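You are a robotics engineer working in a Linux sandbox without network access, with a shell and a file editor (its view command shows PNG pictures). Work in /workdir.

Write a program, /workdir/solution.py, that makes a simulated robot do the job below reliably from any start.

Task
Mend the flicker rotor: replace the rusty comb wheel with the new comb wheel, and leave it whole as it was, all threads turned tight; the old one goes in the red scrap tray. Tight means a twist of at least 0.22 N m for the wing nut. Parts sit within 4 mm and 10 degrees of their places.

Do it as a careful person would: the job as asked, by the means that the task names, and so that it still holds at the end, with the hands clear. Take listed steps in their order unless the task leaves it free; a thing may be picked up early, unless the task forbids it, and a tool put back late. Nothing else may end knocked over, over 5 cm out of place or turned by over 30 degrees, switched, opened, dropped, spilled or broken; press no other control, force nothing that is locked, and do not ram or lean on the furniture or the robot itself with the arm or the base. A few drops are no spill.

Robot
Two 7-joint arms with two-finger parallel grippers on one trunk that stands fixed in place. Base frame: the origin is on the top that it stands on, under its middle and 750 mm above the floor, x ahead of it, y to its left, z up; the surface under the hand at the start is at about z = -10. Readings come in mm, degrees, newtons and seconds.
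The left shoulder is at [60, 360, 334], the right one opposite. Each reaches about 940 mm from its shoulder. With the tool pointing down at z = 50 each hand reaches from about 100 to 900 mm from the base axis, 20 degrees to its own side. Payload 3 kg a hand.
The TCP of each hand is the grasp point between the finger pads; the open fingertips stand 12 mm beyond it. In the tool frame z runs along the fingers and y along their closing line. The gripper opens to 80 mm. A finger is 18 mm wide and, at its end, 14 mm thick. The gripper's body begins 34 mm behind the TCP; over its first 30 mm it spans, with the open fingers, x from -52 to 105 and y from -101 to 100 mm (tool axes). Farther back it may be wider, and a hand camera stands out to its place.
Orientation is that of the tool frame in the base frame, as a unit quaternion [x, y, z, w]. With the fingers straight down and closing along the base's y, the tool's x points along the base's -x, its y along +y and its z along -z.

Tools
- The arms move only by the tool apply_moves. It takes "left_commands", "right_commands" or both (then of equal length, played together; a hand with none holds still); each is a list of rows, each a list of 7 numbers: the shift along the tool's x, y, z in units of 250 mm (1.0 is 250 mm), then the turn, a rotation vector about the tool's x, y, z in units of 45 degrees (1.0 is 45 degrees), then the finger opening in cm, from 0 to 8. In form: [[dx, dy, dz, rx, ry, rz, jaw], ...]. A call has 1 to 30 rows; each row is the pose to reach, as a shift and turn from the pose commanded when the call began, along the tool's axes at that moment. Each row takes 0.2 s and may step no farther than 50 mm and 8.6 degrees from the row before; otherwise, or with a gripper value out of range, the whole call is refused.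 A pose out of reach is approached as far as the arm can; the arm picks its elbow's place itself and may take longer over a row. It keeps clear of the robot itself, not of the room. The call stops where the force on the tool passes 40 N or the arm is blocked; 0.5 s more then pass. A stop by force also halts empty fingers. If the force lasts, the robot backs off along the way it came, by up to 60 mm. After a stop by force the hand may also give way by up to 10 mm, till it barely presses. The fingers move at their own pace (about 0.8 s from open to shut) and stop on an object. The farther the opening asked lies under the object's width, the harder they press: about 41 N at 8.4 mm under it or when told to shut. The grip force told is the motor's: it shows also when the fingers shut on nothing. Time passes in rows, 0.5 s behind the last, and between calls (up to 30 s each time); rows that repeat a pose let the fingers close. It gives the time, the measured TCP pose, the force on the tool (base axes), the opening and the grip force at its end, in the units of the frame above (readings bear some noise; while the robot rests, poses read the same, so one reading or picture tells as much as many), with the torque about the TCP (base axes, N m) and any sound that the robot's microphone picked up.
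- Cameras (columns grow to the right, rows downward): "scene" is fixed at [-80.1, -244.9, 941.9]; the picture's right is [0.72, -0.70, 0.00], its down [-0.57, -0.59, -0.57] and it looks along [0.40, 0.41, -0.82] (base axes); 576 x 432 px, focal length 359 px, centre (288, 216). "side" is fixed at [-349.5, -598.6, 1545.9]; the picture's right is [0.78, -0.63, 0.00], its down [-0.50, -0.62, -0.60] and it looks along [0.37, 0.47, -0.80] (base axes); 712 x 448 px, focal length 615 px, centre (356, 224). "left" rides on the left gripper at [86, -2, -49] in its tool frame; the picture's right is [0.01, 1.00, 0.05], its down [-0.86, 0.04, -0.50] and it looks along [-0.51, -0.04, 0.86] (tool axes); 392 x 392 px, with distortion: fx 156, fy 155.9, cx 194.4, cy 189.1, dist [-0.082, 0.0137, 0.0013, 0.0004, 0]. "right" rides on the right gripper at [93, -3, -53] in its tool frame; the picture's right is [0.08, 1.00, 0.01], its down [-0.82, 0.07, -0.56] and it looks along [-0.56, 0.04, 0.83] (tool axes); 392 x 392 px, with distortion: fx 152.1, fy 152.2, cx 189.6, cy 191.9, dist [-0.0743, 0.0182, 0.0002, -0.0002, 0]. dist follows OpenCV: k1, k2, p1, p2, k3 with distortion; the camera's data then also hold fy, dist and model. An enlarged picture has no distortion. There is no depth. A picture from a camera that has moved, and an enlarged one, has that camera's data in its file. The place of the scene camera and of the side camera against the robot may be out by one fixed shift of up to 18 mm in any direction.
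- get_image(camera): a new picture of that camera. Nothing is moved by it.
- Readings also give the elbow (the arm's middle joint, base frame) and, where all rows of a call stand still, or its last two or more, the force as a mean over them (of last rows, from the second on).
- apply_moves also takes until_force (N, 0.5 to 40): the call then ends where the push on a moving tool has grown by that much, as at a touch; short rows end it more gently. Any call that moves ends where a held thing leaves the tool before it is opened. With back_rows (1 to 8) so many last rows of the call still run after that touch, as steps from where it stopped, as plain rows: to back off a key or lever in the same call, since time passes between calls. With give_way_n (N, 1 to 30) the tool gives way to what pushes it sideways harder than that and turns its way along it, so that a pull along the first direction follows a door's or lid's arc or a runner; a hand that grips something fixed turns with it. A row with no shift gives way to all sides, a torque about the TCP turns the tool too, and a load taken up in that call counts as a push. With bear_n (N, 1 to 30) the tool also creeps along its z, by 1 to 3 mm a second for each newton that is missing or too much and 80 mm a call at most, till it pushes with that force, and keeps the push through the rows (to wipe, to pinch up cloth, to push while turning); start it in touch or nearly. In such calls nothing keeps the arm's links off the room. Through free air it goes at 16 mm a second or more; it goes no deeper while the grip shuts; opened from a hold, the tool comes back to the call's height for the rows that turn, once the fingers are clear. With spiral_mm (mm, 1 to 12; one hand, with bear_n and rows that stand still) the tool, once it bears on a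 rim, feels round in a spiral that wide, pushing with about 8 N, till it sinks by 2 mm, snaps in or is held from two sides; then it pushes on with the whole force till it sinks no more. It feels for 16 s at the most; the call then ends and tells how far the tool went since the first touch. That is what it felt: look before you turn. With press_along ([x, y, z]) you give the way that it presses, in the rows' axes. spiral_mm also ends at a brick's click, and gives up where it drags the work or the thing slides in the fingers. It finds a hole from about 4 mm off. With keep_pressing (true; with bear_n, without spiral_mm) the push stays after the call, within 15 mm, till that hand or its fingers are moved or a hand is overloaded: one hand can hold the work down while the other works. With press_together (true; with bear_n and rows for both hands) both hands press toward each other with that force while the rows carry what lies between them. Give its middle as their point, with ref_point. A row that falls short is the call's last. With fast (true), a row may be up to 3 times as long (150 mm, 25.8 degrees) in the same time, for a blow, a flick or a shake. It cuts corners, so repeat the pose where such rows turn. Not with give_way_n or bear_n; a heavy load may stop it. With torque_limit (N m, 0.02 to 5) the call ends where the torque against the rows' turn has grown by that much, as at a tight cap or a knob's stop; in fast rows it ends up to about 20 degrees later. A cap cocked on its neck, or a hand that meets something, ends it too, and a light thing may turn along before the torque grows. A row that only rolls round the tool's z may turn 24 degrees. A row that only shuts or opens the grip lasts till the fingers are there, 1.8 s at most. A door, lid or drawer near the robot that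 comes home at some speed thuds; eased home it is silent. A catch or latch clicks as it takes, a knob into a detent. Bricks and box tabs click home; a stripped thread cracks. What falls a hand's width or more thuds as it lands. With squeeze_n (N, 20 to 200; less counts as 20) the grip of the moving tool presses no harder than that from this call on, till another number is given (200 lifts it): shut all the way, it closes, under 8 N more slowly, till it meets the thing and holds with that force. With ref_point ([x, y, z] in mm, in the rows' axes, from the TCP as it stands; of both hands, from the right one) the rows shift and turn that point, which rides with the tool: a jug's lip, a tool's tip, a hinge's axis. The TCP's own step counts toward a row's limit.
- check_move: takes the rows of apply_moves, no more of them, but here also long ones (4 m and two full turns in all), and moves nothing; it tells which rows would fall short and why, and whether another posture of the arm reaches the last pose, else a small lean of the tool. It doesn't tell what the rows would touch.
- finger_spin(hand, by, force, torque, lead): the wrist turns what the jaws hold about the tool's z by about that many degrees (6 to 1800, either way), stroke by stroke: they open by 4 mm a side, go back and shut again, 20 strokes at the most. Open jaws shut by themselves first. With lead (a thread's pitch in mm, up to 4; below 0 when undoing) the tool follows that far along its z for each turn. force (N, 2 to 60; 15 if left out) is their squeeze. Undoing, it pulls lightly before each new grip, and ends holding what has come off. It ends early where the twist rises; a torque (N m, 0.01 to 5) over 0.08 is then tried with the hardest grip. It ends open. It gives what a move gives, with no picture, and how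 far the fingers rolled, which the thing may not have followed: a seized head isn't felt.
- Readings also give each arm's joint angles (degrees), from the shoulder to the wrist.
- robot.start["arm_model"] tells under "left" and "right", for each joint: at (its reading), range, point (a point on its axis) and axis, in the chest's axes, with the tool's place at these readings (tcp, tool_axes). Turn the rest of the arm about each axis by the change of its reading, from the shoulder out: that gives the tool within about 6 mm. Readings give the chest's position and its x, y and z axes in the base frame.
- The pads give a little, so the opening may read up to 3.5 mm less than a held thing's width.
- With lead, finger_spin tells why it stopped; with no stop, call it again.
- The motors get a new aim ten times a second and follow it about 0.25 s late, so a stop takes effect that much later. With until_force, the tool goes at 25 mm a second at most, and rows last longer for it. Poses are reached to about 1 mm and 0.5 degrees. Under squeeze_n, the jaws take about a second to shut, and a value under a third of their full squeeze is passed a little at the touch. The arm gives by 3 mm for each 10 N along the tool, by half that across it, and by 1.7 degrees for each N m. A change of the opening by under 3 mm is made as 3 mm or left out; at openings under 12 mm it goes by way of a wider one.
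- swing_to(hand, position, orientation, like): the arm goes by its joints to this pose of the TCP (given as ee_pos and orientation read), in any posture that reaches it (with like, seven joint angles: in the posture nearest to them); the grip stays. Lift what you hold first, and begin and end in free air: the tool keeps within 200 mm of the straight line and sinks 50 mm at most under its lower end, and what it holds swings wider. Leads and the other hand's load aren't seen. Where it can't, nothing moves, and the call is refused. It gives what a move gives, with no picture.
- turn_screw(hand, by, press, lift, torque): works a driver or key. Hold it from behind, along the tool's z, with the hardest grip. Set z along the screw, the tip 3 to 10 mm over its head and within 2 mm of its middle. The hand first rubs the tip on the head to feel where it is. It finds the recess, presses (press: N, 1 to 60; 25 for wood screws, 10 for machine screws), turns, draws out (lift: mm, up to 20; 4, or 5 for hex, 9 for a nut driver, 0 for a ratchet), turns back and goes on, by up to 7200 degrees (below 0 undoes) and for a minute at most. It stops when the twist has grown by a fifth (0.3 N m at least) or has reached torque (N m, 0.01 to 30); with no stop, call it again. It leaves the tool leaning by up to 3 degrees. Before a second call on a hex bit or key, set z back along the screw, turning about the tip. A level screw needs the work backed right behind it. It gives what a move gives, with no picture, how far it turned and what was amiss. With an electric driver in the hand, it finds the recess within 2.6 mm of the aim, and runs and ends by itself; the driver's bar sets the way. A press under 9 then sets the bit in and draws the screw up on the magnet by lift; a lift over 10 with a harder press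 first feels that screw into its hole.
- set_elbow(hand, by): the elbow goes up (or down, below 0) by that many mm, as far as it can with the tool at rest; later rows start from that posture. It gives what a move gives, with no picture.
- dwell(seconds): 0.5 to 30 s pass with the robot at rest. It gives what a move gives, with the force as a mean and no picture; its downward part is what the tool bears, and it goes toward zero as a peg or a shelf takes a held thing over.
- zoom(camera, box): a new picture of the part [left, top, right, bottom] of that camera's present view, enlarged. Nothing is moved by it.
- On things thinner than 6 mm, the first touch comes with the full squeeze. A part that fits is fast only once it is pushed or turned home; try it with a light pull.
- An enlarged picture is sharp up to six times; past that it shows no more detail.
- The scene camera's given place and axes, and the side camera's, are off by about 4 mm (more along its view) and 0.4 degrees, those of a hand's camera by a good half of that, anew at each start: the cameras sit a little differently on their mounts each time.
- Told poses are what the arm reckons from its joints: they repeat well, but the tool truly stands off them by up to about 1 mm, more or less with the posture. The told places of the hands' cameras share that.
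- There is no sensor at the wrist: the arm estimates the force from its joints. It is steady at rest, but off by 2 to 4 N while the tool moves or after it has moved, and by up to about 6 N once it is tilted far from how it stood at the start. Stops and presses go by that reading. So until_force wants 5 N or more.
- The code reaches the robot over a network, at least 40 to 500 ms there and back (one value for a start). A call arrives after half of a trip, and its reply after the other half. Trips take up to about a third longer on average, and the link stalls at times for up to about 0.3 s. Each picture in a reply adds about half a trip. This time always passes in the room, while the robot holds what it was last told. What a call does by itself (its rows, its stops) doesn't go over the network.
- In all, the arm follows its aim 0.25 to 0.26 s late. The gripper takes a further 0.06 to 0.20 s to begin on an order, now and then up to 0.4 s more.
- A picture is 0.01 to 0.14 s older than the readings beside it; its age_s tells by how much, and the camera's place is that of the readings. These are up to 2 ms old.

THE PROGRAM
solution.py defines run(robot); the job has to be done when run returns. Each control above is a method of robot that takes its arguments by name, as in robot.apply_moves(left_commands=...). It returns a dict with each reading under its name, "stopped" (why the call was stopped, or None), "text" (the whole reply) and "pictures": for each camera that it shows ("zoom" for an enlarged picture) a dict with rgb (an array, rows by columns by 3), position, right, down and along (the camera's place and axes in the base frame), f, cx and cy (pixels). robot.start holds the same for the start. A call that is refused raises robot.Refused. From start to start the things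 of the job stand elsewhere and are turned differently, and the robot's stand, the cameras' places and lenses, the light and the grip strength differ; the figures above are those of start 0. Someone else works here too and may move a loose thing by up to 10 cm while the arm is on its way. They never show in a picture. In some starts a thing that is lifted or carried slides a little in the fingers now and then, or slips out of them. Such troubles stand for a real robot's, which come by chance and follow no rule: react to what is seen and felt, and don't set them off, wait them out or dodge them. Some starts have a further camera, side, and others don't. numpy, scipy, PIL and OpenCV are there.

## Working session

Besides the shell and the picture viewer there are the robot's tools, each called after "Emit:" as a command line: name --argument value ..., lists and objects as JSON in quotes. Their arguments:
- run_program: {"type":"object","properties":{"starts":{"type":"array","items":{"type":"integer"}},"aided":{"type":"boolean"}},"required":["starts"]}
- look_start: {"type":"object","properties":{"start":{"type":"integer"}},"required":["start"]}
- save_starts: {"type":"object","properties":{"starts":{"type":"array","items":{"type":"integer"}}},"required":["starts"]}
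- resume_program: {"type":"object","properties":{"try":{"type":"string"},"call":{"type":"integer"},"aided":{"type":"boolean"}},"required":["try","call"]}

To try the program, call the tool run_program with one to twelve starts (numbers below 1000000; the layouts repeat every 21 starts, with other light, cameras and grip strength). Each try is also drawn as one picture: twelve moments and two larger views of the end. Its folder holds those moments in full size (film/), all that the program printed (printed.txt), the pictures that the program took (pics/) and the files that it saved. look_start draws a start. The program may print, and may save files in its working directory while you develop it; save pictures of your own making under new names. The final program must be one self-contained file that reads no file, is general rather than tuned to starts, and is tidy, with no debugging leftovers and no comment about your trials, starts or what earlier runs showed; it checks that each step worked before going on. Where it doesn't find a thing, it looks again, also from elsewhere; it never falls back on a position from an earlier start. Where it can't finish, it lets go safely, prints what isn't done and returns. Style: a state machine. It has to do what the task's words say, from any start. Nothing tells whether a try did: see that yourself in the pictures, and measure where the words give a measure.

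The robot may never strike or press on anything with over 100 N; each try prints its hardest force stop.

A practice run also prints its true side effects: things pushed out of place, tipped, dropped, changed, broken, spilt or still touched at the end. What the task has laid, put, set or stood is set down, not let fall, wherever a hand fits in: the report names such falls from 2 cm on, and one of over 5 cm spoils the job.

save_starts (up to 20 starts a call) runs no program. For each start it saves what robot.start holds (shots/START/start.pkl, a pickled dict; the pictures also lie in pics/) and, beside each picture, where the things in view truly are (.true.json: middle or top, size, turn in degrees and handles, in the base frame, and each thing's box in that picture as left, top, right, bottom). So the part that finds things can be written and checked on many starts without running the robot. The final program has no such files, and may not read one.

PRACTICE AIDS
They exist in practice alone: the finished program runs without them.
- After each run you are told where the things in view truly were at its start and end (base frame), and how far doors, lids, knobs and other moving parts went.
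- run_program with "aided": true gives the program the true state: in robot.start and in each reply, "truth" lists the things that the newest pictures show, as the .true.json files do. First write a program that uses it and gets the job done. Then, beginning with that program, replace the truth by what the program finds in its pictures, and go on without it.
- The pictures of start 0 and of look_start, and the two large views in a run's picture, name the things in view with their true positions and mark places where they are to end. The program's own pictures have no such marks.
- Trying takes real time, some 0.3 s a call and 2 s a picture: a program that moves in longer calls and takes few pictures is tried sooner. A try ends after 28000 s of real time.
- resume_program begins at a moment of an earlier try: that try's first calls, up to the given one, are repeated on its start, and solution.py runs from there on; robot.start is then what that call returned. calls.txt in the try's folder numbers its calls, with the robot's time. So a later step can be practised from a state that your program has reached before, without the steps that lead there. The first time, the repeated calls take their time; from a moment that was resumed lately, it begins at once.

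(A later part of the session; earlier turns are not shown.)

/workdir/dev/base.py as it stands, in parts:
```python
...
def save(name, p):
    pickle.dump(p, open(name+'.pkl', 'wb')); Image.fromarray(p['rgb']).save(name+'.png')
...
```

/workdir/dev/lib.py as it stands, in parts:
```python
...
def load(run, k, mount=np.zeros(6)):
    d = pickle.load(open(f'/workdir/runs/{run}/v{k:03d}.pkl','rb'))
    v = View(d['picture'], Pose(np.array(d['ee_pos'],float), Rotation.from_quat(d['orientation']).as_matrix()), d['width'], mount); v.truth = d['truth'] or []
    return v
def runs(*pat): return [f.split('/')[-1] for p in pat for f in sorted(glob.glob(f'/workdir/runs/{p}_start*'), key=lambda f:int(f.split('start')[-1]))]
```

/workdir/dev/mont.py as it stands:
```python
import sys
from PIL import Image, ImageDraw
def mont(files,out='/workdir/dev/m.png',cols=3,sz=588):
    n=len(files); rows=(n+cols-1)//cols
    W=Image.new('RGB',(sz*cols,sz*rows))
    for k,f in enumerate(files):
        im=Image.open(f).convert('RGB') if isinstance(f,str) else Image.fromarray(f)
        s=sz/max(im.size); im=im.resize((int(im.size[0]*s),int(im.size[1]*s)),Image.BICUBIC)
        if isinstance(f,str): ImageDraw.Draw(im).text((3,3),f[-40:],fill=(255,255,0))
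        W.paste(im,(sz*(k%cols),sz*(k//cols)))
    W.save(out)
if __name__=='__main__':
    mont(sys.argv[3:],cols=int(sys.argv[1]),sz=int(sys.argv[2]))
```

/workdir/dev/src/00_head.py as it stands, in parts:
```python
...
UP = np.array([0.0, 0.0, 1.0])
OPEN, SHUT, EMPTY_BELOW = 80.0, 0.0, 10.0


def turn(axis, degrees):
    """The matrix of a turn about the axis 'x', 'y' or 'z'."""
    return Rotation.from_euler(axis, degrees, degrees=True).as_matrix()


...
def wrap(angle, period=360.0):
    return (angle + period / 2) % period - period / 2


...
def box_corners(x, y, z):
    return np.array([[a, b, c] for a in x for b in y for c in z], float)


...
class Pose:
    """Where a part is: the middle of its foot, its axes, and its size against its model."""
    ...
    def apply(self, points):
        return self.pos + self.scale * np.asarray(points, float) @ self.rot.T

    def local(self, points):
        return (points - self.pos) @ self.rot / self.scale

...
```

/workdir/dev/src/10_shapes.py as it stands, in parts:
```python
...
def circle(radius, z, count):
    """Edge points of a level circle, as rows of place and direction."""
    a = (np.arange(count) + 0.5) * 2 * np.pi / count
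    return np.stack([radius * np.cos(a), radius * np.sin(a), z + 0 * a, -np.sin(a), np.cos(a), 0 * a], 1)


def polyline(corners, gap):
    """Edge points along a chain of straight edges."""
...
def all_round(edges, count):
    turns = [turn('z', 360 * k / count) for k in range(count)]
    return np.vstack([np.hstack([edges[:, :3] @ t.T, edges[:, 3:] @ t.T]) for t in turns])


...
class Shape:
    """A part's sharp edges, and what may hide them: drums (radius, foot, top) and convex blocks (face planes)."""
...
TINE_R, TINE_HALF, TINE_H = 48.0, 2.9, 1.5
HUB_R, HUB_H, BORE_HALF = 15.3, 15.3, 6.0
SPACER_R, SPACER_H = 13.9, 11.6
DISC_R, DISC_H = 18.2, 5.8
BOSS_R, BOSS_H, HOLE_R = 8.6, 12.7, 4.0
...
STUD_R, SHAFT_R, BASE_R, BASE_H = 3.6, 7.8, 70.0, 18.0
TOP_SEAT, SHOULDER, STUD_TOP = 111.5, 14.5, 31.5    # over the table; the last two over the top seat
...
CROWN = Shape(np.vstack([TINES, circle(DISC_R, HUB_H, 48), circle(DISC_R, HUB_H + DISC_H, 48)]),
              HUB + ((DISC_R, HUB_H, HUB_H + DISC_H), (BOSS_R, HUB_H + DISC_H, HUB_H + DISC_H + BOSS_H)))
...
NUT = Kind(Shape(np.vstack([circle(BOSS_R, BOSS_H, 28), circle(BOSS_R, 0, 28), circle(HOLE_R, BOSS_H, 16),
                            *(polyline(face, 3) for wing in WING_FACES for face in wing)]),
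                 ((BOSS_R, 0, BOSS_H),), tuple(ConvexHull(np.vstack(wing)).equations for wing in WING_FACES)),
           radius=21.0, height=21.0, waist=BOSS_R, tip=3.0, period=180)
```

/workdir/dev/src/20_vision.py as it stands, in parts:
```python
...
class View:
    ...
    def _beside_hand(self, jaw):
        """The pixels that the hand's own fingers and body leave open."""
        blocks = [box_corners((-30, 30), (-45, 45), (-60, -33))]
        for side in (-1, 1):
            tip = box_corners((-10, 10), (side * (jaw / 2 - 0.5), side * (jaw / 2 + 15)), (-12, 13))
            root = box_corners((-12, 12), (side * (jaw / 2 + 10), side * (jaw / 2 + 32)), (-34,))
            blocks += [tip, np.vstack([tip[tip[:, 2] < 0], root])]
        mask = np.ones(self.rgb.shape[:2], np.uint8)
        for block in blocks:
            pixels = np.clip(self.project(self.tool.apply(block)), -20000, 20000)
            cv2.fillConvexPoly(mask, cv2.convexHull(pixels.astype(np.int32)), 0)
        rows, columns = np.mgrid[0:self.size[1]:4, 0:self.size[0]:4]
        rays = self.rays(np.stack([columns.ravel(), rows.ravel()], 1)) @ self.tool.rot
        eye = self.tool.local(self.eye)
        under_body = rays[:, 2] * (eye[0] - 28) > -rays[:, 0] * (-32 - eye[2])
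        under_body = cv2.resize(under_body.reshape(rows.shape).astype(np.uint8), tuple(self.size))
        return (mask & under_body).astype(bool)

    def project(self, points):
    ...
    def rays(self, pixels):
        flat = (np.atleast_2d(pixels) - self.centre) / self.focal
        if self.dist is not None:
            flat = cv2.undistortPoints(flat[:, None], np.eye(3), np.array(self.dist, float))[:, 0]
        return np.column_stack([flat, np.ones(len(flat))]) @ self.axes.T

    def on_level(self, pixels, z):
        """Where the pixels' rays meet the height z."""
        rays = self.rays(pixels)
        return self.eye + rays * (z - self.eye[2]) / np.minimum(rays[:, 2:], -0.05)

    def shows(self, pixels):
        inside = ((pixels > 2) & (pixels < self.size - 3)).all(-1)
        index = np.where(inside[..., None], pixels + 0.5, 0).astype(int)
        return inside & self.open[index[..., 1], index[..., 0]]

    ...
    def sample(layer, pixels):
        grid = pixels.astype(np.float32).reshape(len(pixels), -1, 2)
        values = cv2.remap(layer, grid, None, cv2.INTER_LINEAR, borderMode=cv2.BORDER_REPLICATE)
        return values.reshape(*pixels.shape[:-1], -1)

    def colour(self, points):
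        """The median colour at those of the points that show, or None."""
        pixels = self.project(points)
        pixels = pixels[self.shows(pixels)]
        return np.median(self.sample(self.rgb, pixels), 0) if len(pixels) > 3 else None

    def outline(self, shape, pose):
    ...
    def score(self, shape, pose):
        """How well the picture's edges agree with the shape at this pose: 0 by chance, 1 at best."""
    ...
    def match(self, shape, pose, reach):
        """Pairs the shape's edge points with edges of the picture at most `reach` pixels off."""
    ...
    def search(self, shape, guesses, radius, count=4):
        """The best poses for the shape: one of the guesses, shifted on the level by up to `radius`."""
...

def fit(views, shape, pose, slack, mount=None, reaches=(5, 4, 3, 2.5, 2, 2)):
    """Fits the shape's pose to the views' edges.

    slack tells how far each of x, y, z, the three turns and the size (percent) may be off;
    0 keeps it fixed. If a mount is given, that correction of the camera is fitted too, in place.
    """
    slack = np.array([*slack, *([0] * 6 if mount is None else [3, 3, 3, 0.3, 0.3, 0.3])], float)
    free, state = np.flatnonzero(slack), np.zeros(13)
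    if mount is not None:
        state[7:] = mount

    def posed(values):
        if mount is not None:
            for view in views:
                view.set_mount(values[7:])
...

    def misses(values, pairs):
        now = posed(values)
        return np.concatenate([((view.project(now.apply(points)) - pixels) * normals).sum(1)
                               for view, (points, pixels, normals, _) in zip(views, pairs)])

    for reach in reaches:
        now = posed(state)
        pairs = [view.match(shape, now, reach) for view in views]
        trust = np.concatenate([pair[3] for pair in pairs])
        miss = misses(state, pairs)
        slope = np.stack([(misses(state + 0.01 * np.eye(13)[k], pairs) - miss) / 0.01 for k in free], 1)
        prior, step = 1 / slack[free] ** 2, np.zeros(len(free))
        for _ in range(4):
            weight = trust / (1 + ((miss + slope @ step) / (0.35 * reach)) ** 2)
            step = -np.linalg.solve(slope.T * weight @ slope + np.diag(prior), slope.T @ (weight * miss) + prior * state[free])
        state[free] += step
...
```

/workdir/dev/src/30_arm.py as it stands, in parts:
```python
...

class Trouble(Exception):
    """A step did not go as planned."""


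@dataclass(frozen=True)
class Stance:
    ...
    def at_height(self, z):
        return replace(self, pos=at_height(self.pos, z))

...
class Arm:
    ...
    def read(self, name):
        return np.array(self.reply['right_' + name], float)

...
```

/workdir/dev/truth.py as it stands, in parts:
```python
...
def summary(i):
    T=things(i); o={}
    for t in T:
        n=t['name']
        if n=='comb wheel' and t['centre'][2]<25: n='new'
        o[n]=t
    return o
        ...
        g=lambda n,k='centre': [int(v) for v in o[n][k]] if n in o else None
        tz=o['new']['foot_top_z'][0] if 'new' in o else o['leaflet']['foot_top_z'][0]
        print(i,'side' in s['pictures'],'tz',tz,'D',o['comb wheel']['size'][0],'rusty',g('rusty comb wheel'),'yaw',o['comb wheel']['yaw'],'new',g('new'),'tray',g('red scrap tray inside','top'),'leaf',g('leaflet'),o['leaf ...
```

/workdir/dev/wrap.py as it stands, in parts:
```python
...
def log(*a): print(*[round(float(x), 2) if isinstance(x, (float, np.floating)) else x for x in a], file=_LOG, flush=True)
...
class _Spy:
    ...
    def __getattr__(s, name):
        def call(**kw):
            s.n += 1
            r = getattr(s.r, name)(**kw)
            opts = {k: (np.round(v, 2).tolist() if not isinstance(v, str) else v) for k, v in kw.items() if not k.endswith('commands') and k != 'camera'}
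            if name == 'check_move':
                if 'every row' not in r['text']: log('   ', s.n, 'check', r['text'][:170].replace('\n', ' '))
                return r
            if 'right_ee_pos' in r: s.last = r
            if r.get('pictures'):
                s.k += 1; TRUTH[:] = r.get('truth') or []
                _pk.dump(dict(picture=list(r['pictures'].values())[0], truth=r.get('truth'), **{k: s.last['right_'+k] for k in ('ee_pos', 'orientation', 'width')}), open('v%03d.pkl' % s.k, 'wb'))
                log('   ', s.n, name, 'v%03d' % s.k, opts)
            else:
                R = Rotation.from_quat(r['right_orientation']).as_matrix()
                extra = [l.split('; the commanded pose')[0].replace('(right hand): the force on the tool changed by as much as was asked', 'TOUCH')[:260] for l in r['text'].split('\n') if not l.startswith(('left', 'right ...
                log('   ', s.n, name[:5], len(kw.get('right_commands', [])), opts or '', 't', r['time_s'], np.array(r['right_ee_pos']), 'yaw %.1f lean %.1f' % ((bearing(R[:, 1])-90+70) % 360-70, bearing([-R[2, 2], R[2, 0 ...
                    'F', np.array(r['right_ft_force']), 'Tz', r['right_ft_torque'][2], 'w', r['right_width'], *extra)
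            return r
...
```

View /workdir/dev/m.png

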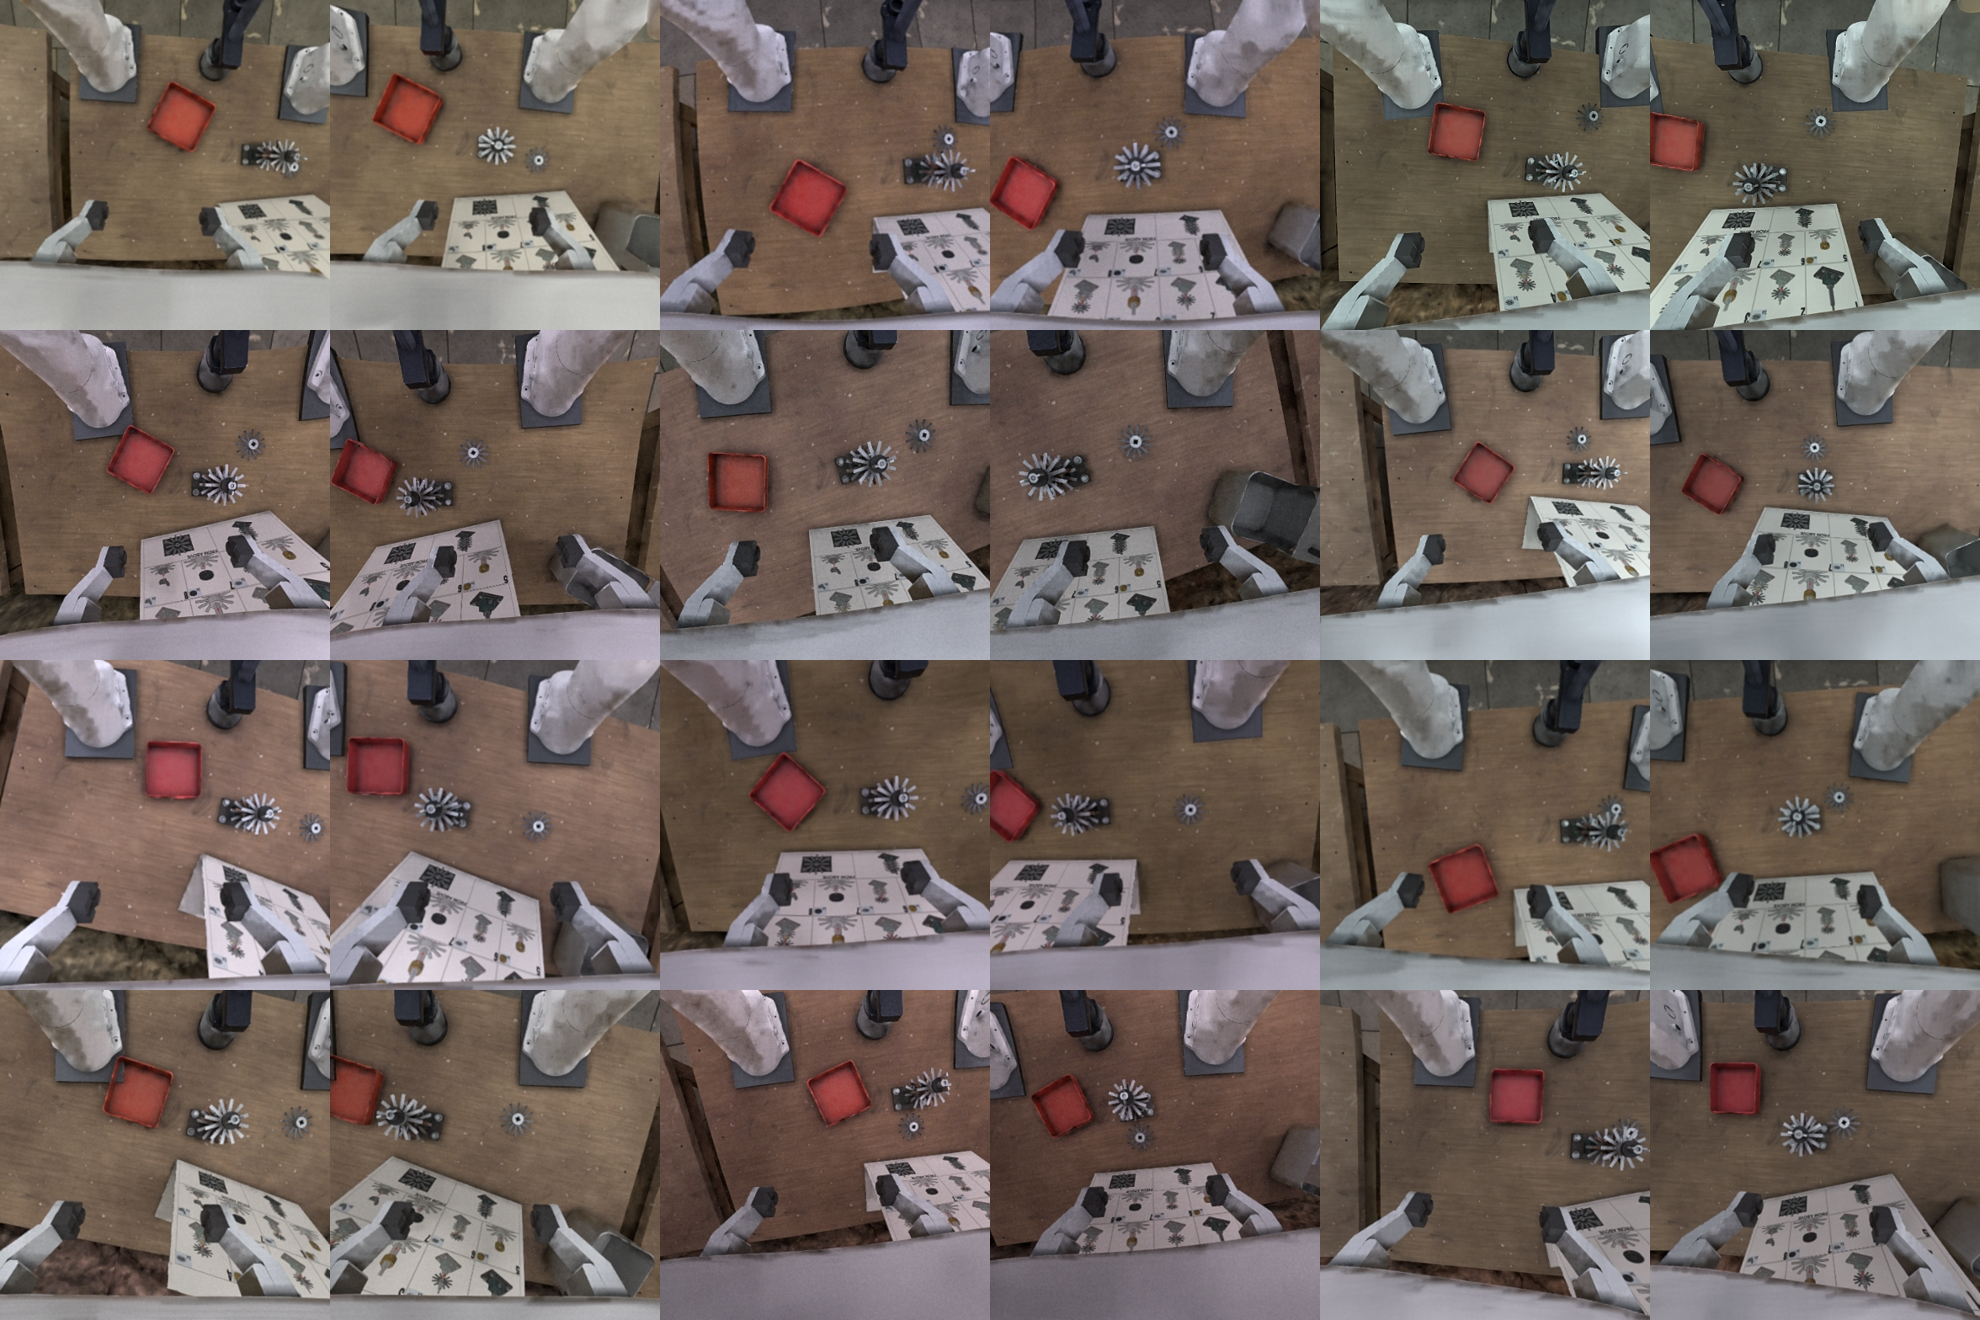

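```bash
cd /workdir/dev && python3 - <<'E'
p='src/20_vision.py'; s=open(p).read()
s=s.replace("blocks = [box_corners((-30, 30), (-45, 45), (-60, -33))]","blocks = []")
s=s.replace("(eye[0] - 28) > -rays[:, 0] * (-32 - eye[2])","(eye[0] - 19) > -rays[:, 0] * (-33 - eye[2])")
s=s.replace('''    def colour(self, points):
        """The median colour at those of the points that show, or None."""
        pixels = self.project(points)
        pixels = pixels[self.shows(pixels)]
        return np.median(self.sample(self.rgb, pixels), 0) if len(pixels) > 3 else None
''','''    def tints(self, points):
        """The colour at the points, as logarithms of red to green, blue to green and green; NaN where unseen."""
        pixels = self.project(points)
        red, green, blue = np.moveaxis(np.log(self.sample(cv2.GaussianBlur(self.rgb, (0, 0), 0.8), pixels) + 6), -1, 0)
        return np.where(self.shows(pixels)[..., None], np.stack([red - green, blue - green, green], -1), np.nan)
''')
open(p,'w').write(s)
E
cat > t2.py <<'E'
from lib import *
import truth as TR
X,Y=np.mgrid[-60:800:5,-640:700:5]
ims=[]
for r in runs('015'):
    G=np.dstack([X,Y,0*X-5.])
    bare=np.zeros(X.shape,bool); seen=bare.copy(); white=bare.copy(); red=bare.copy()
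    for k in (1,3):
        t=load(r,k).tints(G); mid=(X>150)&(X<480)&(abs(Y)<400)
        m=np.nanmedian(t[mid],0); d=t-m
        b=(np.hypot(d[...,0],d[...,1])<0.13)&(d[...,2]>-.6)&(d[...,2]<.35)
        bare|=b; seen|=~np.isnan(d[...,0]); white|=d[...,2]>.35; red|=d[...,0]>.35
    im=np.zeros((*X.shape,3),np.uint8); im[seen]=(0,0,160); im[white]=255; im[red]=(255,0,0); im[bare]=(120,90,40)
    L=TR.summary(int(r.split('start')[1]))['leaflet']; c=Pose(np.array(L['centre']),turn('z',L['yaw'])).apply(np.array([[1,1,0],[1,-1,0],[-1,-1,0],[-1,1,0]])*np.array(L['size'])/2)
    cv2.polylines(im,[np.rint(np.stack([(c[:,1]+640)/5,(c[:,0]+60)/5],1)).astype(np.int32)],True,(0,255,0))
    ims.append(im)
from PIL import Image
W=np.vstack([np.hstack(ims[i:i+4]) for i in (0,4,8)]); Image.fromarray(cv2.resize(W,None,fx=1.6,fy=1.6,interpolation=0)).save('m.png')
E
python3 t2.py
```

```text
(no output)
```

View /workdir/dev/m.png

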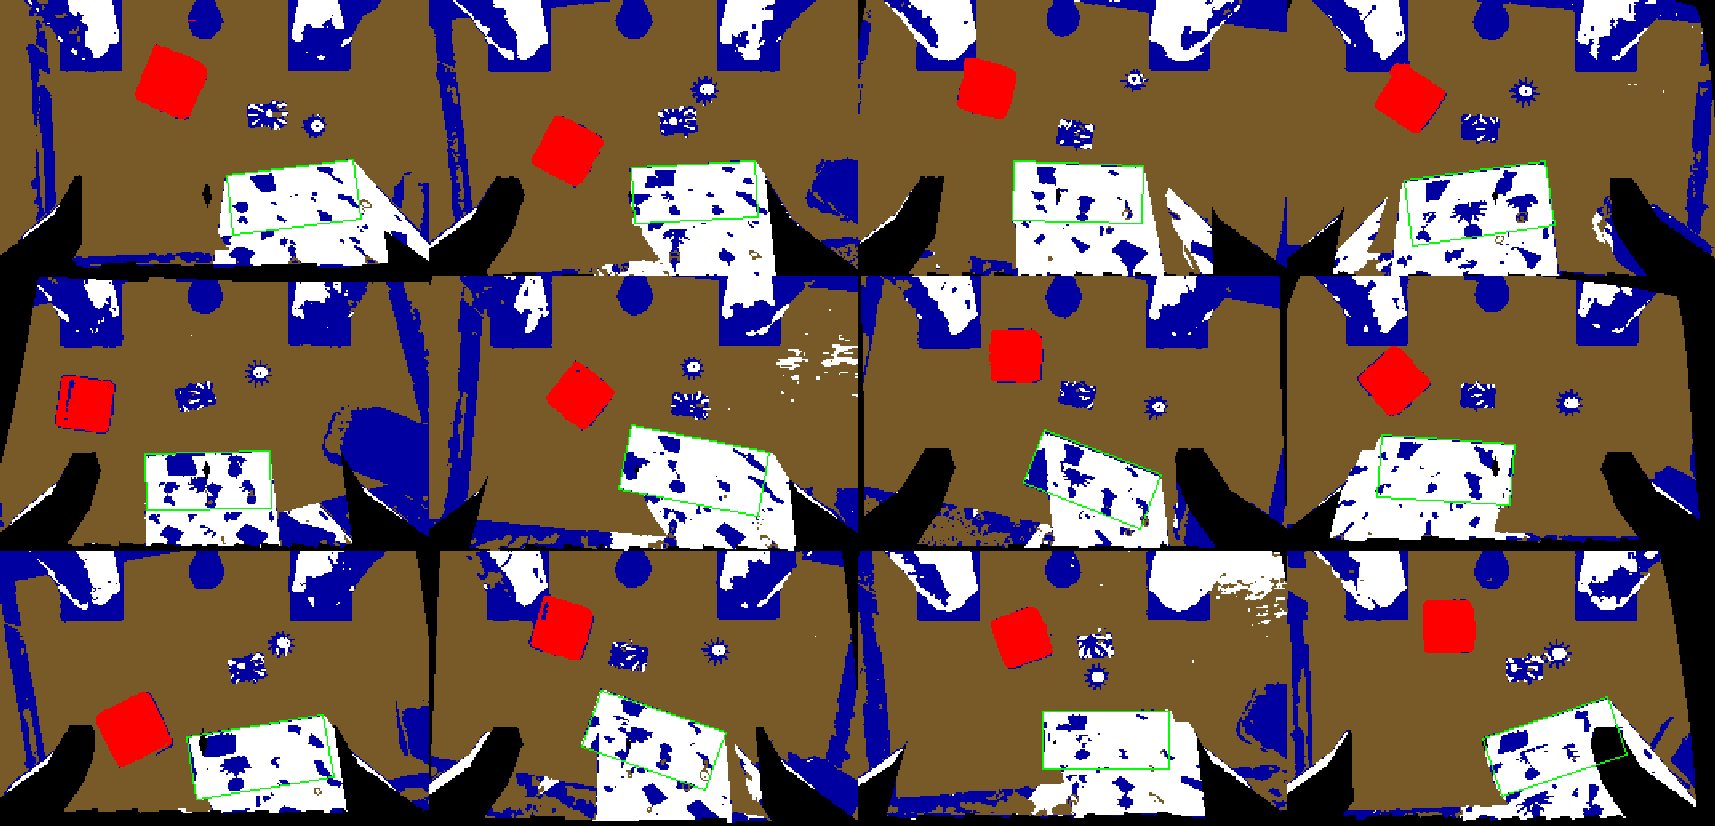

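```bash
cd /workdir/dev && cat > src/25_finding.py <<'E'
def upright(place, yaw, scale):
    return Pose(np.array(place, float), turn('z', yaw), scale)


def sightings(views, shape, guesses, radius, count=3):
    """Where the shape may stand near the guesses, as (score, pose), the best first."""
    found = []
    for view in views:
        for pose in view.search(shape, guesses, radius, count):
            pose = fit([view], shape, pose, [9, 9, 1, 0, 0, 9, 1], reaches=(4, 3, 2))
            found.append((view.score(shape, pose), pose))
    return sorted(found, key=lambda item: -item[0])


def best_yaw(views, shape, pose, turns):
    """The pose after that one of the turns about its own axis which suits the views best."""
    poses = [replace(pose, rot=pose.rot @ turn('z', angle)) for angle in turns]
    return max(poses, key=lambda p: sum(view.score(shape, p) for view in views))


def redness(views, wheel, above):
    """How red a wheel's tines look where the wheels above it leave them open."""
    points = wheel.apply(all_round(polyline([[19, 0, TINE_H], [31, 0, TINE_H]], 3), 12)[:, :3])
    values = []
    for view in views:
        open_to_eye = (points - wheel.pos)[:, :2] @ (view.eye - wheel.pos)[:2] > 0
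        for cover in above:
            ray = view.eye - points
            x, y, _ = cover.local(points + ray * (cover.pos[2] - wheel.pos[2]) / ray[:, 2:]).T
            beside_tine = np.hypot(x, y) * np.abs(wrap(np.arctan2(y, x), np.pi / 6)) > TINE_HALF + 1
            open_to_eye &= (np.hypot(x, y) > TINE_R + 1) | beside_tine & (np.hypot(x, y) > DISC_R)
        tints = view.tints(points)[open_to_eye]
        values += list(tints[:, 0] - tints[:, 1] / 2)
    return float(np.nanmedian(values))


class Plan:
    """The work area seen from above: a grid of cells on one level."""
    CELL = 4.0
    X, Y = np.mgrid[-40:800:CELL, -700:720:CELL]

    @classmethod
    def cells(cls, z):
        return np.dstack([cls.X, cls.Y, np.full(cls.X.shape, z)])

    @classmethod
    def within(cls, place, radius):
        return np.hypot(cls.X - place[0], cls.Y - place[1]) < radius

    @classmethod
    def grown(cls, mask, by):
        return cls.distance_to(mask) <= by

    @classmethod
    def distance_to(cls, mask):
        return cls.CELL * np.minimum(cv2.distanceTransform((~mask).astype(np.uint8), cv2.DIST_L2, 5), 1000)

    @classmethod
    def wide(cls, mask, radius):
        """Those parts of a mask in which a circle of this radius has room."""
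        return cls.grown(~cls.grown(~mask, radius), radius)

    @classmethod
    def read(cls, layer, points):
        index = np.rint((points[..., :2] - [cls.X[0, 0], cls.Y[0, 0]]) / cls.CELL).astype(int)
        index = np.clip(index, 0, np.array(layer.shape) - 1)
        return layer[index[..., 0], index[..., 1]]


@dataclass(frozen=True)
class Tray:
    pose: Pose
    half: float

    RIM, FLOOR = 32.0, 4.0

    def rim(self):
        inset = self.half - 4
        return self.pose.apply(all_round(polyline([[inset, -inset, self.RIM], [inset, inset, self.RIM]], 9), 4)[:, :3])


class Table:
    """The table top: its height and colour, where it is bare, and how high the big things on it stand."""

    def __init__(self, views, z, rotor):
        self.z = z
        tints = np.array([view.tints(Plan.cells(z)) for view in views])
        self.tint = np.nanmedian(tints[:, (Plan.X > 150) & (Plan.X < 480) & (np.abs(Plan.Y) < 400)], (0, 1))
        red, blue, light = np.moveaxis(tints - self.tint, -1, 0)
        bare = ((np.hypot(red, blue) < 0.13) & (light > -0.6) & (light < 0.35)).any(0)
        tray = Plan.grown(Plan.wide((red > 0.35).any(0) & ~bare, 12), 10)
        covered = ~bare & ~tray & ~np.isnan(light).all(0) & (Plan.X > 250) & ~Plan.within(rotor, BASE_R + 5)
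        self.taken = Plan.wide(~bare & ~tray, 6)

        labels, count = ndimage.label(covered & ((light > 0.2) & (blue - red > 0.1)).any(0))
        leaflet = np.zeros(labels.shape, np.uint8)
        if count:
            biggest = np.argwhere(labels == np.bincount(labels.ravel())[1:].argmax() + 1)
            cv2.fillConvexPoly(leaflet, cv2.convexHull(biggest[:, ::-1].astype(np.int32)), 1)
        leaflet = leaflet.astype(bool) & ~Plan.wide(bare, 16)
        slope = np.minimum(300, 20 + 2.2 * Plan.CELL * np.cumsum(leaflet, 0)) * leaflet
        walls = Plan.grown(Plan.wide(covered & ~leaflet, 56), 30)
        self.heights = z + np.maximum(ndimage.maximum_filter(slope, (5, 17)), 240 * walls)

    def find_tray(self, views, half=None, held=None):
        """The square that covers the red best, and how much of it was seen to be red. Looks past a held wheel."""
        cells, votes = Plan.cells(self.z + Tray.RIM - 2), []
        for view in views:
            red = view.tints(cells)[..., 0] - self.tint[0]
            if held is not None:
                shadow = view.on_level(view.project(held.pos), cells[0, 0, 2])[0]
                spread = (view.eye[2] - shadow[2]) / (view.eye[2] - held.pos[2])
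                red[Plan.within(shadow, (TINE_R + 8) * spread)] = np.nan
            votes.append(np.sign(red - 0.3))
        vote = np.nan_to_num(np.fmin.reduce(votes)).astype(np.float32)
        best = (0.0, None)
        for size in [half] if half else np.arange(64, 100, 3):
            x, y = np.mgrid[-36:37, -36:37] * Plan.CELL
            for yaw in range(0, 90, 3):
                u, v = np.tensordot(turn('z', -yaw)[:2, :2], [x, y], 1)
                stamp = np.clip((size - np.maximum(abs(u), abs(v))) / Plan.CELL + 0.5, 0, 1)
                _, merit, _, (j, i) = cv2.minMaxLoc(cv2.filter2D(vote, -1, stamp, borderType=cv2.BORDER_CONSTANT))
                if merit > best[0]:
                    best = (merit, Tray(upright(at_height(cells[i, j], self.z), yaw, 1.0), size))
        merit, tray = best
        return tray, merit * (Plan.CELL / (2 * tray.half)) ** 2 if tray else 0.0


E
cat > t3.py <<'E'
from lib import *
import truth as TR
ims=[]
for r in runs('014','015'):
    t0=time.time(); S=TR.summary(int(r.split('start')[1]))
    mount=np.zeros(6)
    sv=[load(r,k,mount) for k in range(1,5)]; vs=[load(r,k,mount) for k in range(5,13)]
    T=sum([v.truth for v in sv+vs],[]); w=max([t for t in T if t['name']=='comb wheel'],key=lambda t:t['centre'][2]); g=np.array([*w['centre'][:2],w['foot_top_z'][0]])
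    n=[t for t in T if t['name']=='wing nut'][0]
    f=sightings(sv[1::2],CROWN,[upright([300,0,TOP_SEAT-8],a,1) for a in range(0,30,5)],600,2)
    p=f[0][1]; e0=p.pos-g
    f1=sightings(vs[:1],CROWN,[replace(p,scale=s) for s in (.94,.97,1,1.03,1.06)],25,1); p=f1[0][1]
    p1=p
    p=fit(vs,CROWN,p,[9,9,9,0,0,5,4],mount,reaches=(20,18,16,14,12,10,8,6,5,4,3,2,2)); pa=p
    touch=float(re.search(r'touch (\S+)',open(f'../runs/{r}/log.txt').read()).group(1))
    for _ in range(2): p=fit(vs,CROWN,replace(p,pos=at_height(p.pos,touch-(HUB_H+DISC_H)*p.scale)),[9,9,0,0,0,5,4],mount,reaches=(6,4,3,2))
    nut=best_yaw(vs,NUT.shape,replace(p,pos=p.apply([0,0,HUB_H+DISC_H+1])),range(0,180,4)); nut=fit(vs,NUT.shape,nut,[1,1,2,0,0,9,0])
    W=[replace(p,pos=p.apply([0,0,-k*(HUB_H+SPACER_H)])) for k in range(3)]
    tb=Table(sv[::2],p.pos[2]-TOP_SEAT*p.scale,p.pos); tray,q=tb.find_tray(sv[::2]); tt=S['red scrap tray inside']
    print(r[4:].ljust(7),'%.2f %.2f'%(f[0][0],f1[0][0]),'dz %.1f'%(pa.pos[2]-g[2]),(p.pos-g).round(1),'yaw %.1f'%wrap(p.yaw-w['yaw'],30),'D %.1f'%(p.scale*96-w['size'][0]),'sc %.2f'%min(v.score(CROWN,p) for v in vs),
      'nut %.1f'%wrap(nut.yaw-n['yaw'],180),(nut.pos-at_height(p.pos,n['foot_top_z'][0])).round(1),'%.2f'%np.mean([v.score(NUT.shape,nut) for v in vs]),'red',np.round([redness(vs,W[k],W[:k]) for k in range(3)],2),
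      'tz %.1f'%(tb.z-S['leaflet']['foot_top_z'][0]),'tray',(tray.pose.pos-tt['top'])[:2],wrap(tray.pose.yaw-tt['yaw'],90)//1,2*tray.half-tt['size'][0],'%.2f'%q,'%.0fs'%(time.time()-t0))
    im=np.dstack([np.clip(tb.heights*.8,0,255),tb.taken*90,tb.taken*0]).astype(np.uint8); ims.append(im)
from PIL import Image
ims+=[ims[0]*0]*2
Image.fromarray(np.vstack([np.hstack(ims[i:i+5]) for i in (0,5,10)])).save('m.png')
E
python3 t3.py
```

```text
start7  0.69 0.65 dz 0.7 [ 0.7 -0.4 -0.3] yaw -0.0 D 0.5 sc 0.54 nut -0.4 [ 0.   0.  -1.8] 0.61 red [-0.05  0.37 -0.02] tz -0.8 tray [ 0. -1.] 0.0 19.0 0.96 3s
start0  0.62 0.73 dz 0.6 [-0.2 -1.   0.7] yaw -0.5 D -0.2 sc 0.63 nut -0.9 [-0.  -0.  -1.5] 0.68 red [-0.04  0.32  0.02] tz 0.4 tray [ 3. -3.] -1.0 20.0 0.94 3s
start2  0.60 0.61 dz 5.9 [ 2.4 -1.2  0.2] yaw -0.1 D 2.5 sc -0.02 nut 0.8 [-0.3 -0.2  2.3] 0.15 red [ 0.    0.04 -0.04] tz -3.5 tray [ 2. -2.] 1.0 18.0 0.93 3s
start4  0.37 0.24 dz -7.9 [ 5.2 -1.4 -0. ] yaw 13.3 D 0.6 sc 0.04 nut -12.9 [-0.4 -0.3  0.7] 0.13 red [-0.03 -0.06 -0.06] tz 0.3 tray [2. 0.] 0.0 17.0 0.96 3s
start5  0.75 0.76 dz -0.1 [-0.3 -0.6 -0.1] yaw -1.0 D 0.6 sc 0.51 nut -0.6 [ 0.1  0.1 -0.9] 0.64 red [0.01 0.44 0.04] tz -0.7 tray [ 3. -1.] 1.0 19.0 0.94 3s
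start6  0.74 0.61 dz 0.3 [ 0.1 -0.5  0.5] yaw 0.4 D 0.0 sc 0.43 nut 0.5 [ 0.  -0.1 -0.5] 0.61 red [-0.01  0.39  0.02] tz -0.5 tray [ 0. -1.] -1.0 15.0 0.95 3s
start8  0.60 0.73 dz 0.8 [ 0.5 -0.7  0.3] yaw 0.3 D 0.5 sc 0.67 nut 0.4 [ 0.   0.  -1.4] 0.68 red [-0.07  0.3  -0.04] tz -0.3 tray [1. 5.] 0.0 9.0 0.95 3s
start9  0.79 0.74 dz 0.8 [0.3 0.1 0.3] yaw 0.5 D 0.1 sc 0.63 nut 0.4 [ 0.1  0.  -1.4] 0.69 red [-0.17  0.23 -0.13] tz 1.2 tray [5. 1.] 0.0 11.0 0.97 3s
start10 0.75 0.79 dz -0.1 [-0.3  0.2 -0.1] yaw -0.1 D -0.4 sc 0.67 nut -0.4 [-0.   0.  -1.1] 0.69 red [-0.08  0.34 -0.04] tz 0.3 tray [-2.  3.] 0.0 15.0 0.98 3s
start12 0.58 0.69 dz 1.2 [0.3 0.3 0.6] yaw 0.2 D -0.0 sc 0.59 nut 0.2 [-0.   0.  -1.1] 0.68 red [-0.11  0.25 -0.08] tz 0.1 tray [0. 1.] 0.0 22.0 0.93 3s
start15 0.78 0.72 dz -0.3 [-0.4  0.   0.6] yaw 0.2 D -0.2 sc 0.57 nut -0.2 [-0.  -0.1 -0.5] 0.67 red [0.03 0.45 0.06] tz 0.9 tray [-6. -6.] 1.0 17.0 0.85 3s
start17 0.70 0.72 dz 0.4 [-0.4  0.  -0.3] yaw -0.0 D -0.3 sc 0.48 nut 0.1 [ 0.   0.  -0.7] 0.66 red [0.04 0.39 0.08] tz 0.1 tray [0. 0.] 1.0 12.0 0.93 3s
start18 0.68 0.72 dz 0.3 [ 0.3 -0.4  0.2] yaw 0.1 D 0.2 sc 0.55 nut -0.1 [ 0.   0.  -1.4] 0.66 red [-0.1   0.32 -0.07] tz -0.6 tray [ 1. -3.] 1.0 19.0 0.93 3s
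```

View /workdir/dev/m.png

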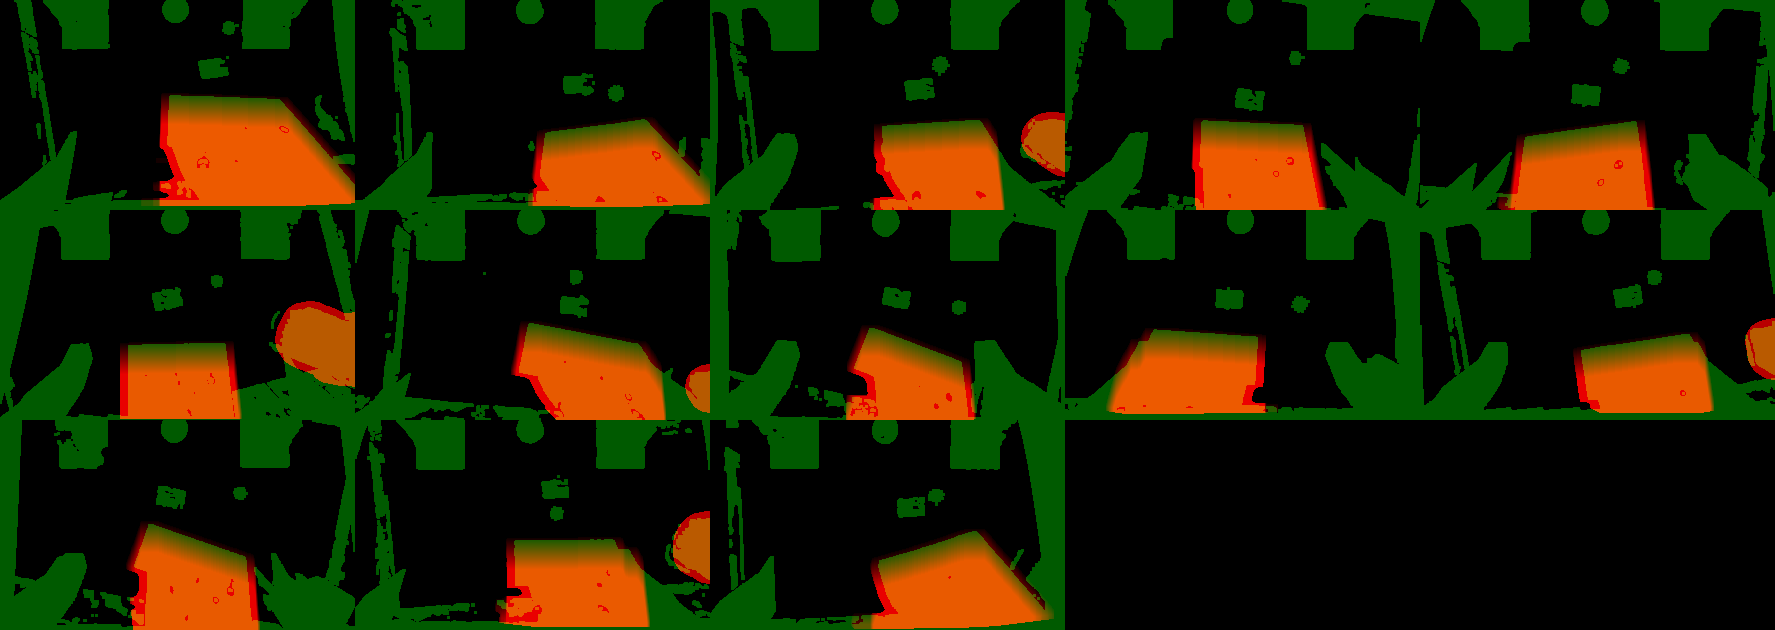

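```bash
cd /workdir/dev && python3 - <<'E'
p='src/20_vision.py'; s=open(p).read()
s=s.replace('''def fit(views, shape, pose, slack, mount=None, reaches=(5, 4, 3, 2.5, 2, 2)):''','''def fit(views, shape, pose, slack, mount=None, reaches=(5, 4, 3, 2.5, 2, 2), matches=None):''')
s=s.replace('''fitted too, in place.
''','''fitted too, in place.
    Edges are matched anew in each round, within its reach in pixels, unless matches are given.
''')
s=s.replace("pairs = [view.match(shape, now, reach) for view in views]","pairs = matches or [view.match(shape, now, reach) for view in views]")
open(p,'w').write(s)
p='src/25_finding.py'; s=open(p).read()
s=s.replace('''def sightings(views, shape, guesses, radius, count=3):
    """Where the shape may stand near the guesses, as (score, pose), the best first."""
    found = []
    for view in views:
        for pose in view.search(shape, guesses, radius, count):
            pose = fit([view], shape, pose, [9, 9, 1, 0, 0, 9, 1], reaches=(4, 3, 2))
            found.append((view.score(shape, pose), pose))
    return sorted(found, key=lambda item: -item[0])


def best_yaw(views, shape, pose, turns):
    """The pose after that one of the turns about its own axis which suits the views best."""
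    poses = [replace(pose, rot=pose.rot @ turn('z', angle)) for angle in turns]
    return max(poses, key=lambda p: sum(view.score(shape, p) for view in views))
''','''def variants(pose, turns=(0,), sizes=(1,)):
    """The pose turned about its own axis and resized in all these ways."""
    return [Pose(pose.pos, pose.rot @ turn('z', angle), pose.scale * size) for angle in turns for size in sizes]


def best_of(views, shape, poses):
    return max(poses, key=lambda pose: sum(view.score(shape, pose) for view in views))


def sightings(views, shape, guesses, radius, count=3, slack=(9, 9, 0.3, 0, 0, 9, 0)):
    """Where the shape may stand near the guesses, as (score, pose), the best first."""
    found = []
    for view in views:
        for pose in view.search(shape, guesses, radius, count):
            pose = fit([view], shape, pose, slack, reaches=(5, 4, 3, 2))
            found.append((view.score(shape, pose), pose))
    return sorted(found, key=lambda item: -item[0])


def crown_sightings(views, pose, turns, radius):
    return sightings(views, CROWN, variants(pose, turns, (0.95, 1, 1.05)), radius, 2, (9, 9, 0, 0, 0, 9, 3))


def calibrate(views, crown, mount):
    """Fits the rotor's crown and the camera's mount together. Gives the crown and the views that show it."""
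    shown, matches = [], []
    for view in views:
        for score, pose in crown_sightings([view], crown, (0,), 16)[:1]:
            if score > FAINT:
                shown.append(view)
                matches.append(view.match(CROWN, pose, 2))
    if len(shown) < 4:
        raise Trouble('the rotor shows too poorly')
    slack = [9, 9, 9, 0, 0, 5, 4]
    crown = fit(shown, CROWN, crown, slack, mount, (80, 30, 10, 5), matches)
    return fit(shown, CROWN, crown, slack, mount), shown
''')
open(p,'w').write(s)
p='src/30_arm.py'; s=open(p).read()
s=s.replace('''class Trouble(Exception):
    """A step did not go as planned."""


''','')
open(p,'w').write(s)
p='src/00_head.py'; s=open(p).read()
s=s.replace('''OPEN, SHUT, EMPTY_BELOW = 80.0, 0.0, 10.0
''','''OPEN, SHUT, EMPTY_BELOW = 80.0, 0.0, 10.0   # finger openings
FAINT, CLEAR = 0.3, 0.42                    # scores of a model against a picture


class Trouble(Exception):
    """A step did not go as planned."""
''')
open(p,'w').write(s)
p='t3.py'; s=open(p).read()
a=s.index("    f=sightings(sv"); b=s.index("    touch=")
s=s[:a]+'''    f=crown_sightings(sv[1::2],upright([300,0,TOP_SEAT-5],0,1),range(0,30,5),600)
    f1=crown_sightings(vs[:1],replace(f[0][1],scale=1),range(0,30,3),30); p,sh=calibrate(vs,f1[0][1],mount); pa=p
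    assert len(sh)==8
'''+s[b:]
s=s.replace("    W=[","""    zz=[fit(vs,Shape(e,NUT.shape.drums,NUT.shape.blocks),nut,[0,0,3,0,0,0,0],reaches=(7,6,5,4,3,2)).pos[2]-nut.pos[2] for e in (circle(BOSS_R,0,40),circle(BOSS_R,BOSS_H,40),NUT.shape.edges[72:])]
    W=[""")
s=s.replace("'red',np.round([redness(vs,W[k],W[:k]) for k in range(3)],2),","np.round(zz,1),'gap %.1f'%(nut.pos[2]-touch),").replace(",'tray',(tray.pose.pos-tt['top'])[:2],wrap(tray.pose.yaw-tt['yaw'],90)//1,2*tray.half-tt['size'][0],'%.2f'%q","")
open(p,'w').write(s)
E
python3 t3.py
```

```text
Traceback (most recent call last):
  File "/workdir/dev/t3.py", line 15, in <module>
    nut=best_yaw(vs,NUT.shape,replace(p,pos=p.apply([0,0,HUB_H+DISC_H+1])),range(0,180,4)); nut=fit(vs,NUT.shape,nut,[1,1,2,0,0,9,0])
        ^^^^^^^^
NameError: name 'best_yaw' is not defined. Did you mean: 'best_of'?
```

```bash
cd /workdir/dev && sed -i 's/best_yaw(vs,NUT.shape,replace(p,pos=p.apply(\[0,0,HUB_H+DISC_H+1\])),range(0,180,4))/best_of(vs,NUT.shape,variants(replace(p,pos=p.apply([0,0,HUB_H+DISC_H+.5])),range(0,180,4)))/' t3.py && python3 t3.py
```

```text
start7  0.70 0.65 dz 0.7 [ 0.7 -0.4 -0.3] yaw -0.0 D 0.5 sc 0.54 nut 0.1 [ 0.   0.  -1.8] 0.61 [ 1.2 -0.   0.9] gap -0.4 tz -0.8 8s
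start0  0.62 0.73 dz 0.6 [-0.2 -1.   0.7] yaw -0.5 D -0.2 sc 0.63 nut -0.9 [-0.  -0.  -1.4] 0.68 [ 1.1 -0.1  0.8] gap -0.1 tz 0.4 8s
start2  0.60 0.61 dz -0.0 [ 0.1 -0.4  0.2] yaw 0.1 D 0.2 sc 0.54 nut 0.3 [-0.  -0.  -0.6] 0.68 [ 1.2 -0.1  0.8] gap -1.4 tz -0.8 8s
start4  0.73 0.75 dz 0.1 [-0.4  0.  -0.1] yaw -0.1 D 0.7 sc 0.59 nut -0.2 [ 0.   0.  -1.2] 0.67 [ 1.2 -0.1  0.8] gap -1.0 tz 0.1 8s
start5  0.75 0.76 dz -0.2 [-0.3 -0.6 -0.1] yaw -1.0 D 0.7 sc 0.51 nut -0.6 [ 0.1  0.1 -0.9] 0.65 [ 0.9 -0.5  0.5] gap -0.5 tz -0.7 8s
start6  0.74 0.62 dz 0.3 [ 0.1 -0.5  0.5] yaw 0.4 D 0.0 sc 0.43 nut 0.5 [ 0.1  0.  -0.9] 0.62 [ 1.1 -0.2  0.7] gap -1.2 tz -0.5 8s
start8  0.60 0.74 dz 0.7 [ 0.5 -0.7  0.3] yaw 0.3 D 0.6 sc 0.67 nut 0.4 [ 0.   0.  -1.5] 0.68 [ 1.2 -0.1  0.8] gap -1.4 tz -0.3 8s
start9  0.79 0.74 dz 0.8 [0.3 0.1 0.3] yaw 0.5 D 0.1 sc 0.63 nut 0.3 [ 0.  -0.  -1.4] 0.68 [ 1.1 -0.   0.9] gap -1.2 tz 1.2 9s
start10 0.75 0.81 dz -0.1 [-0.3  0.2 -0.1] yaw -0.1 D -0.4 sc 0.67 nut -0.4 [-0.   0.  -1.1] 0.69 [ 1.  -0.   0.9] gap -0.4 tz 0.3 9s
start12 0.58 0.69 dz 1.2 [0.3 0.3 0.6] yaw 0.2 D -0.0 sc 0.59 nut 0.2 [-0.   0.  -1.1] 0.68 [ 1.1 -0.   0.8] gap 0.2 tz 0.1 9s
start15 0.80 0.72 dz 0.2 [-0.4  0.   0.6] yaw 0.2 D -0.2 sc 0.57 nut -0.2 [-0.  -0.1 -0.5] 0.67 [ 1.1 -0.   0.9] gap 0.2 tz 0.8 9s
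start17 0.70 0.71 dz 0.3 [-0.4  0.  -0.3] yaw -0.0 D -0.3 sc 0.48 nut 0.1 [ 0.   0.  -0.7] 0.66 [ 1.1 -0.1  0.9] gap 0.2 tz 0.1 8s
start18 0.68 0.72 dz 0.3 [ 0.3 -0.4  0.2] yaw 0.1 D 0.2 sc 0.55 nut -0.1 [ 0.   0.  -1.4] 0.66 [ 1.1 -0.1  0.8] gap -0.0 tz -0.6 8s
```

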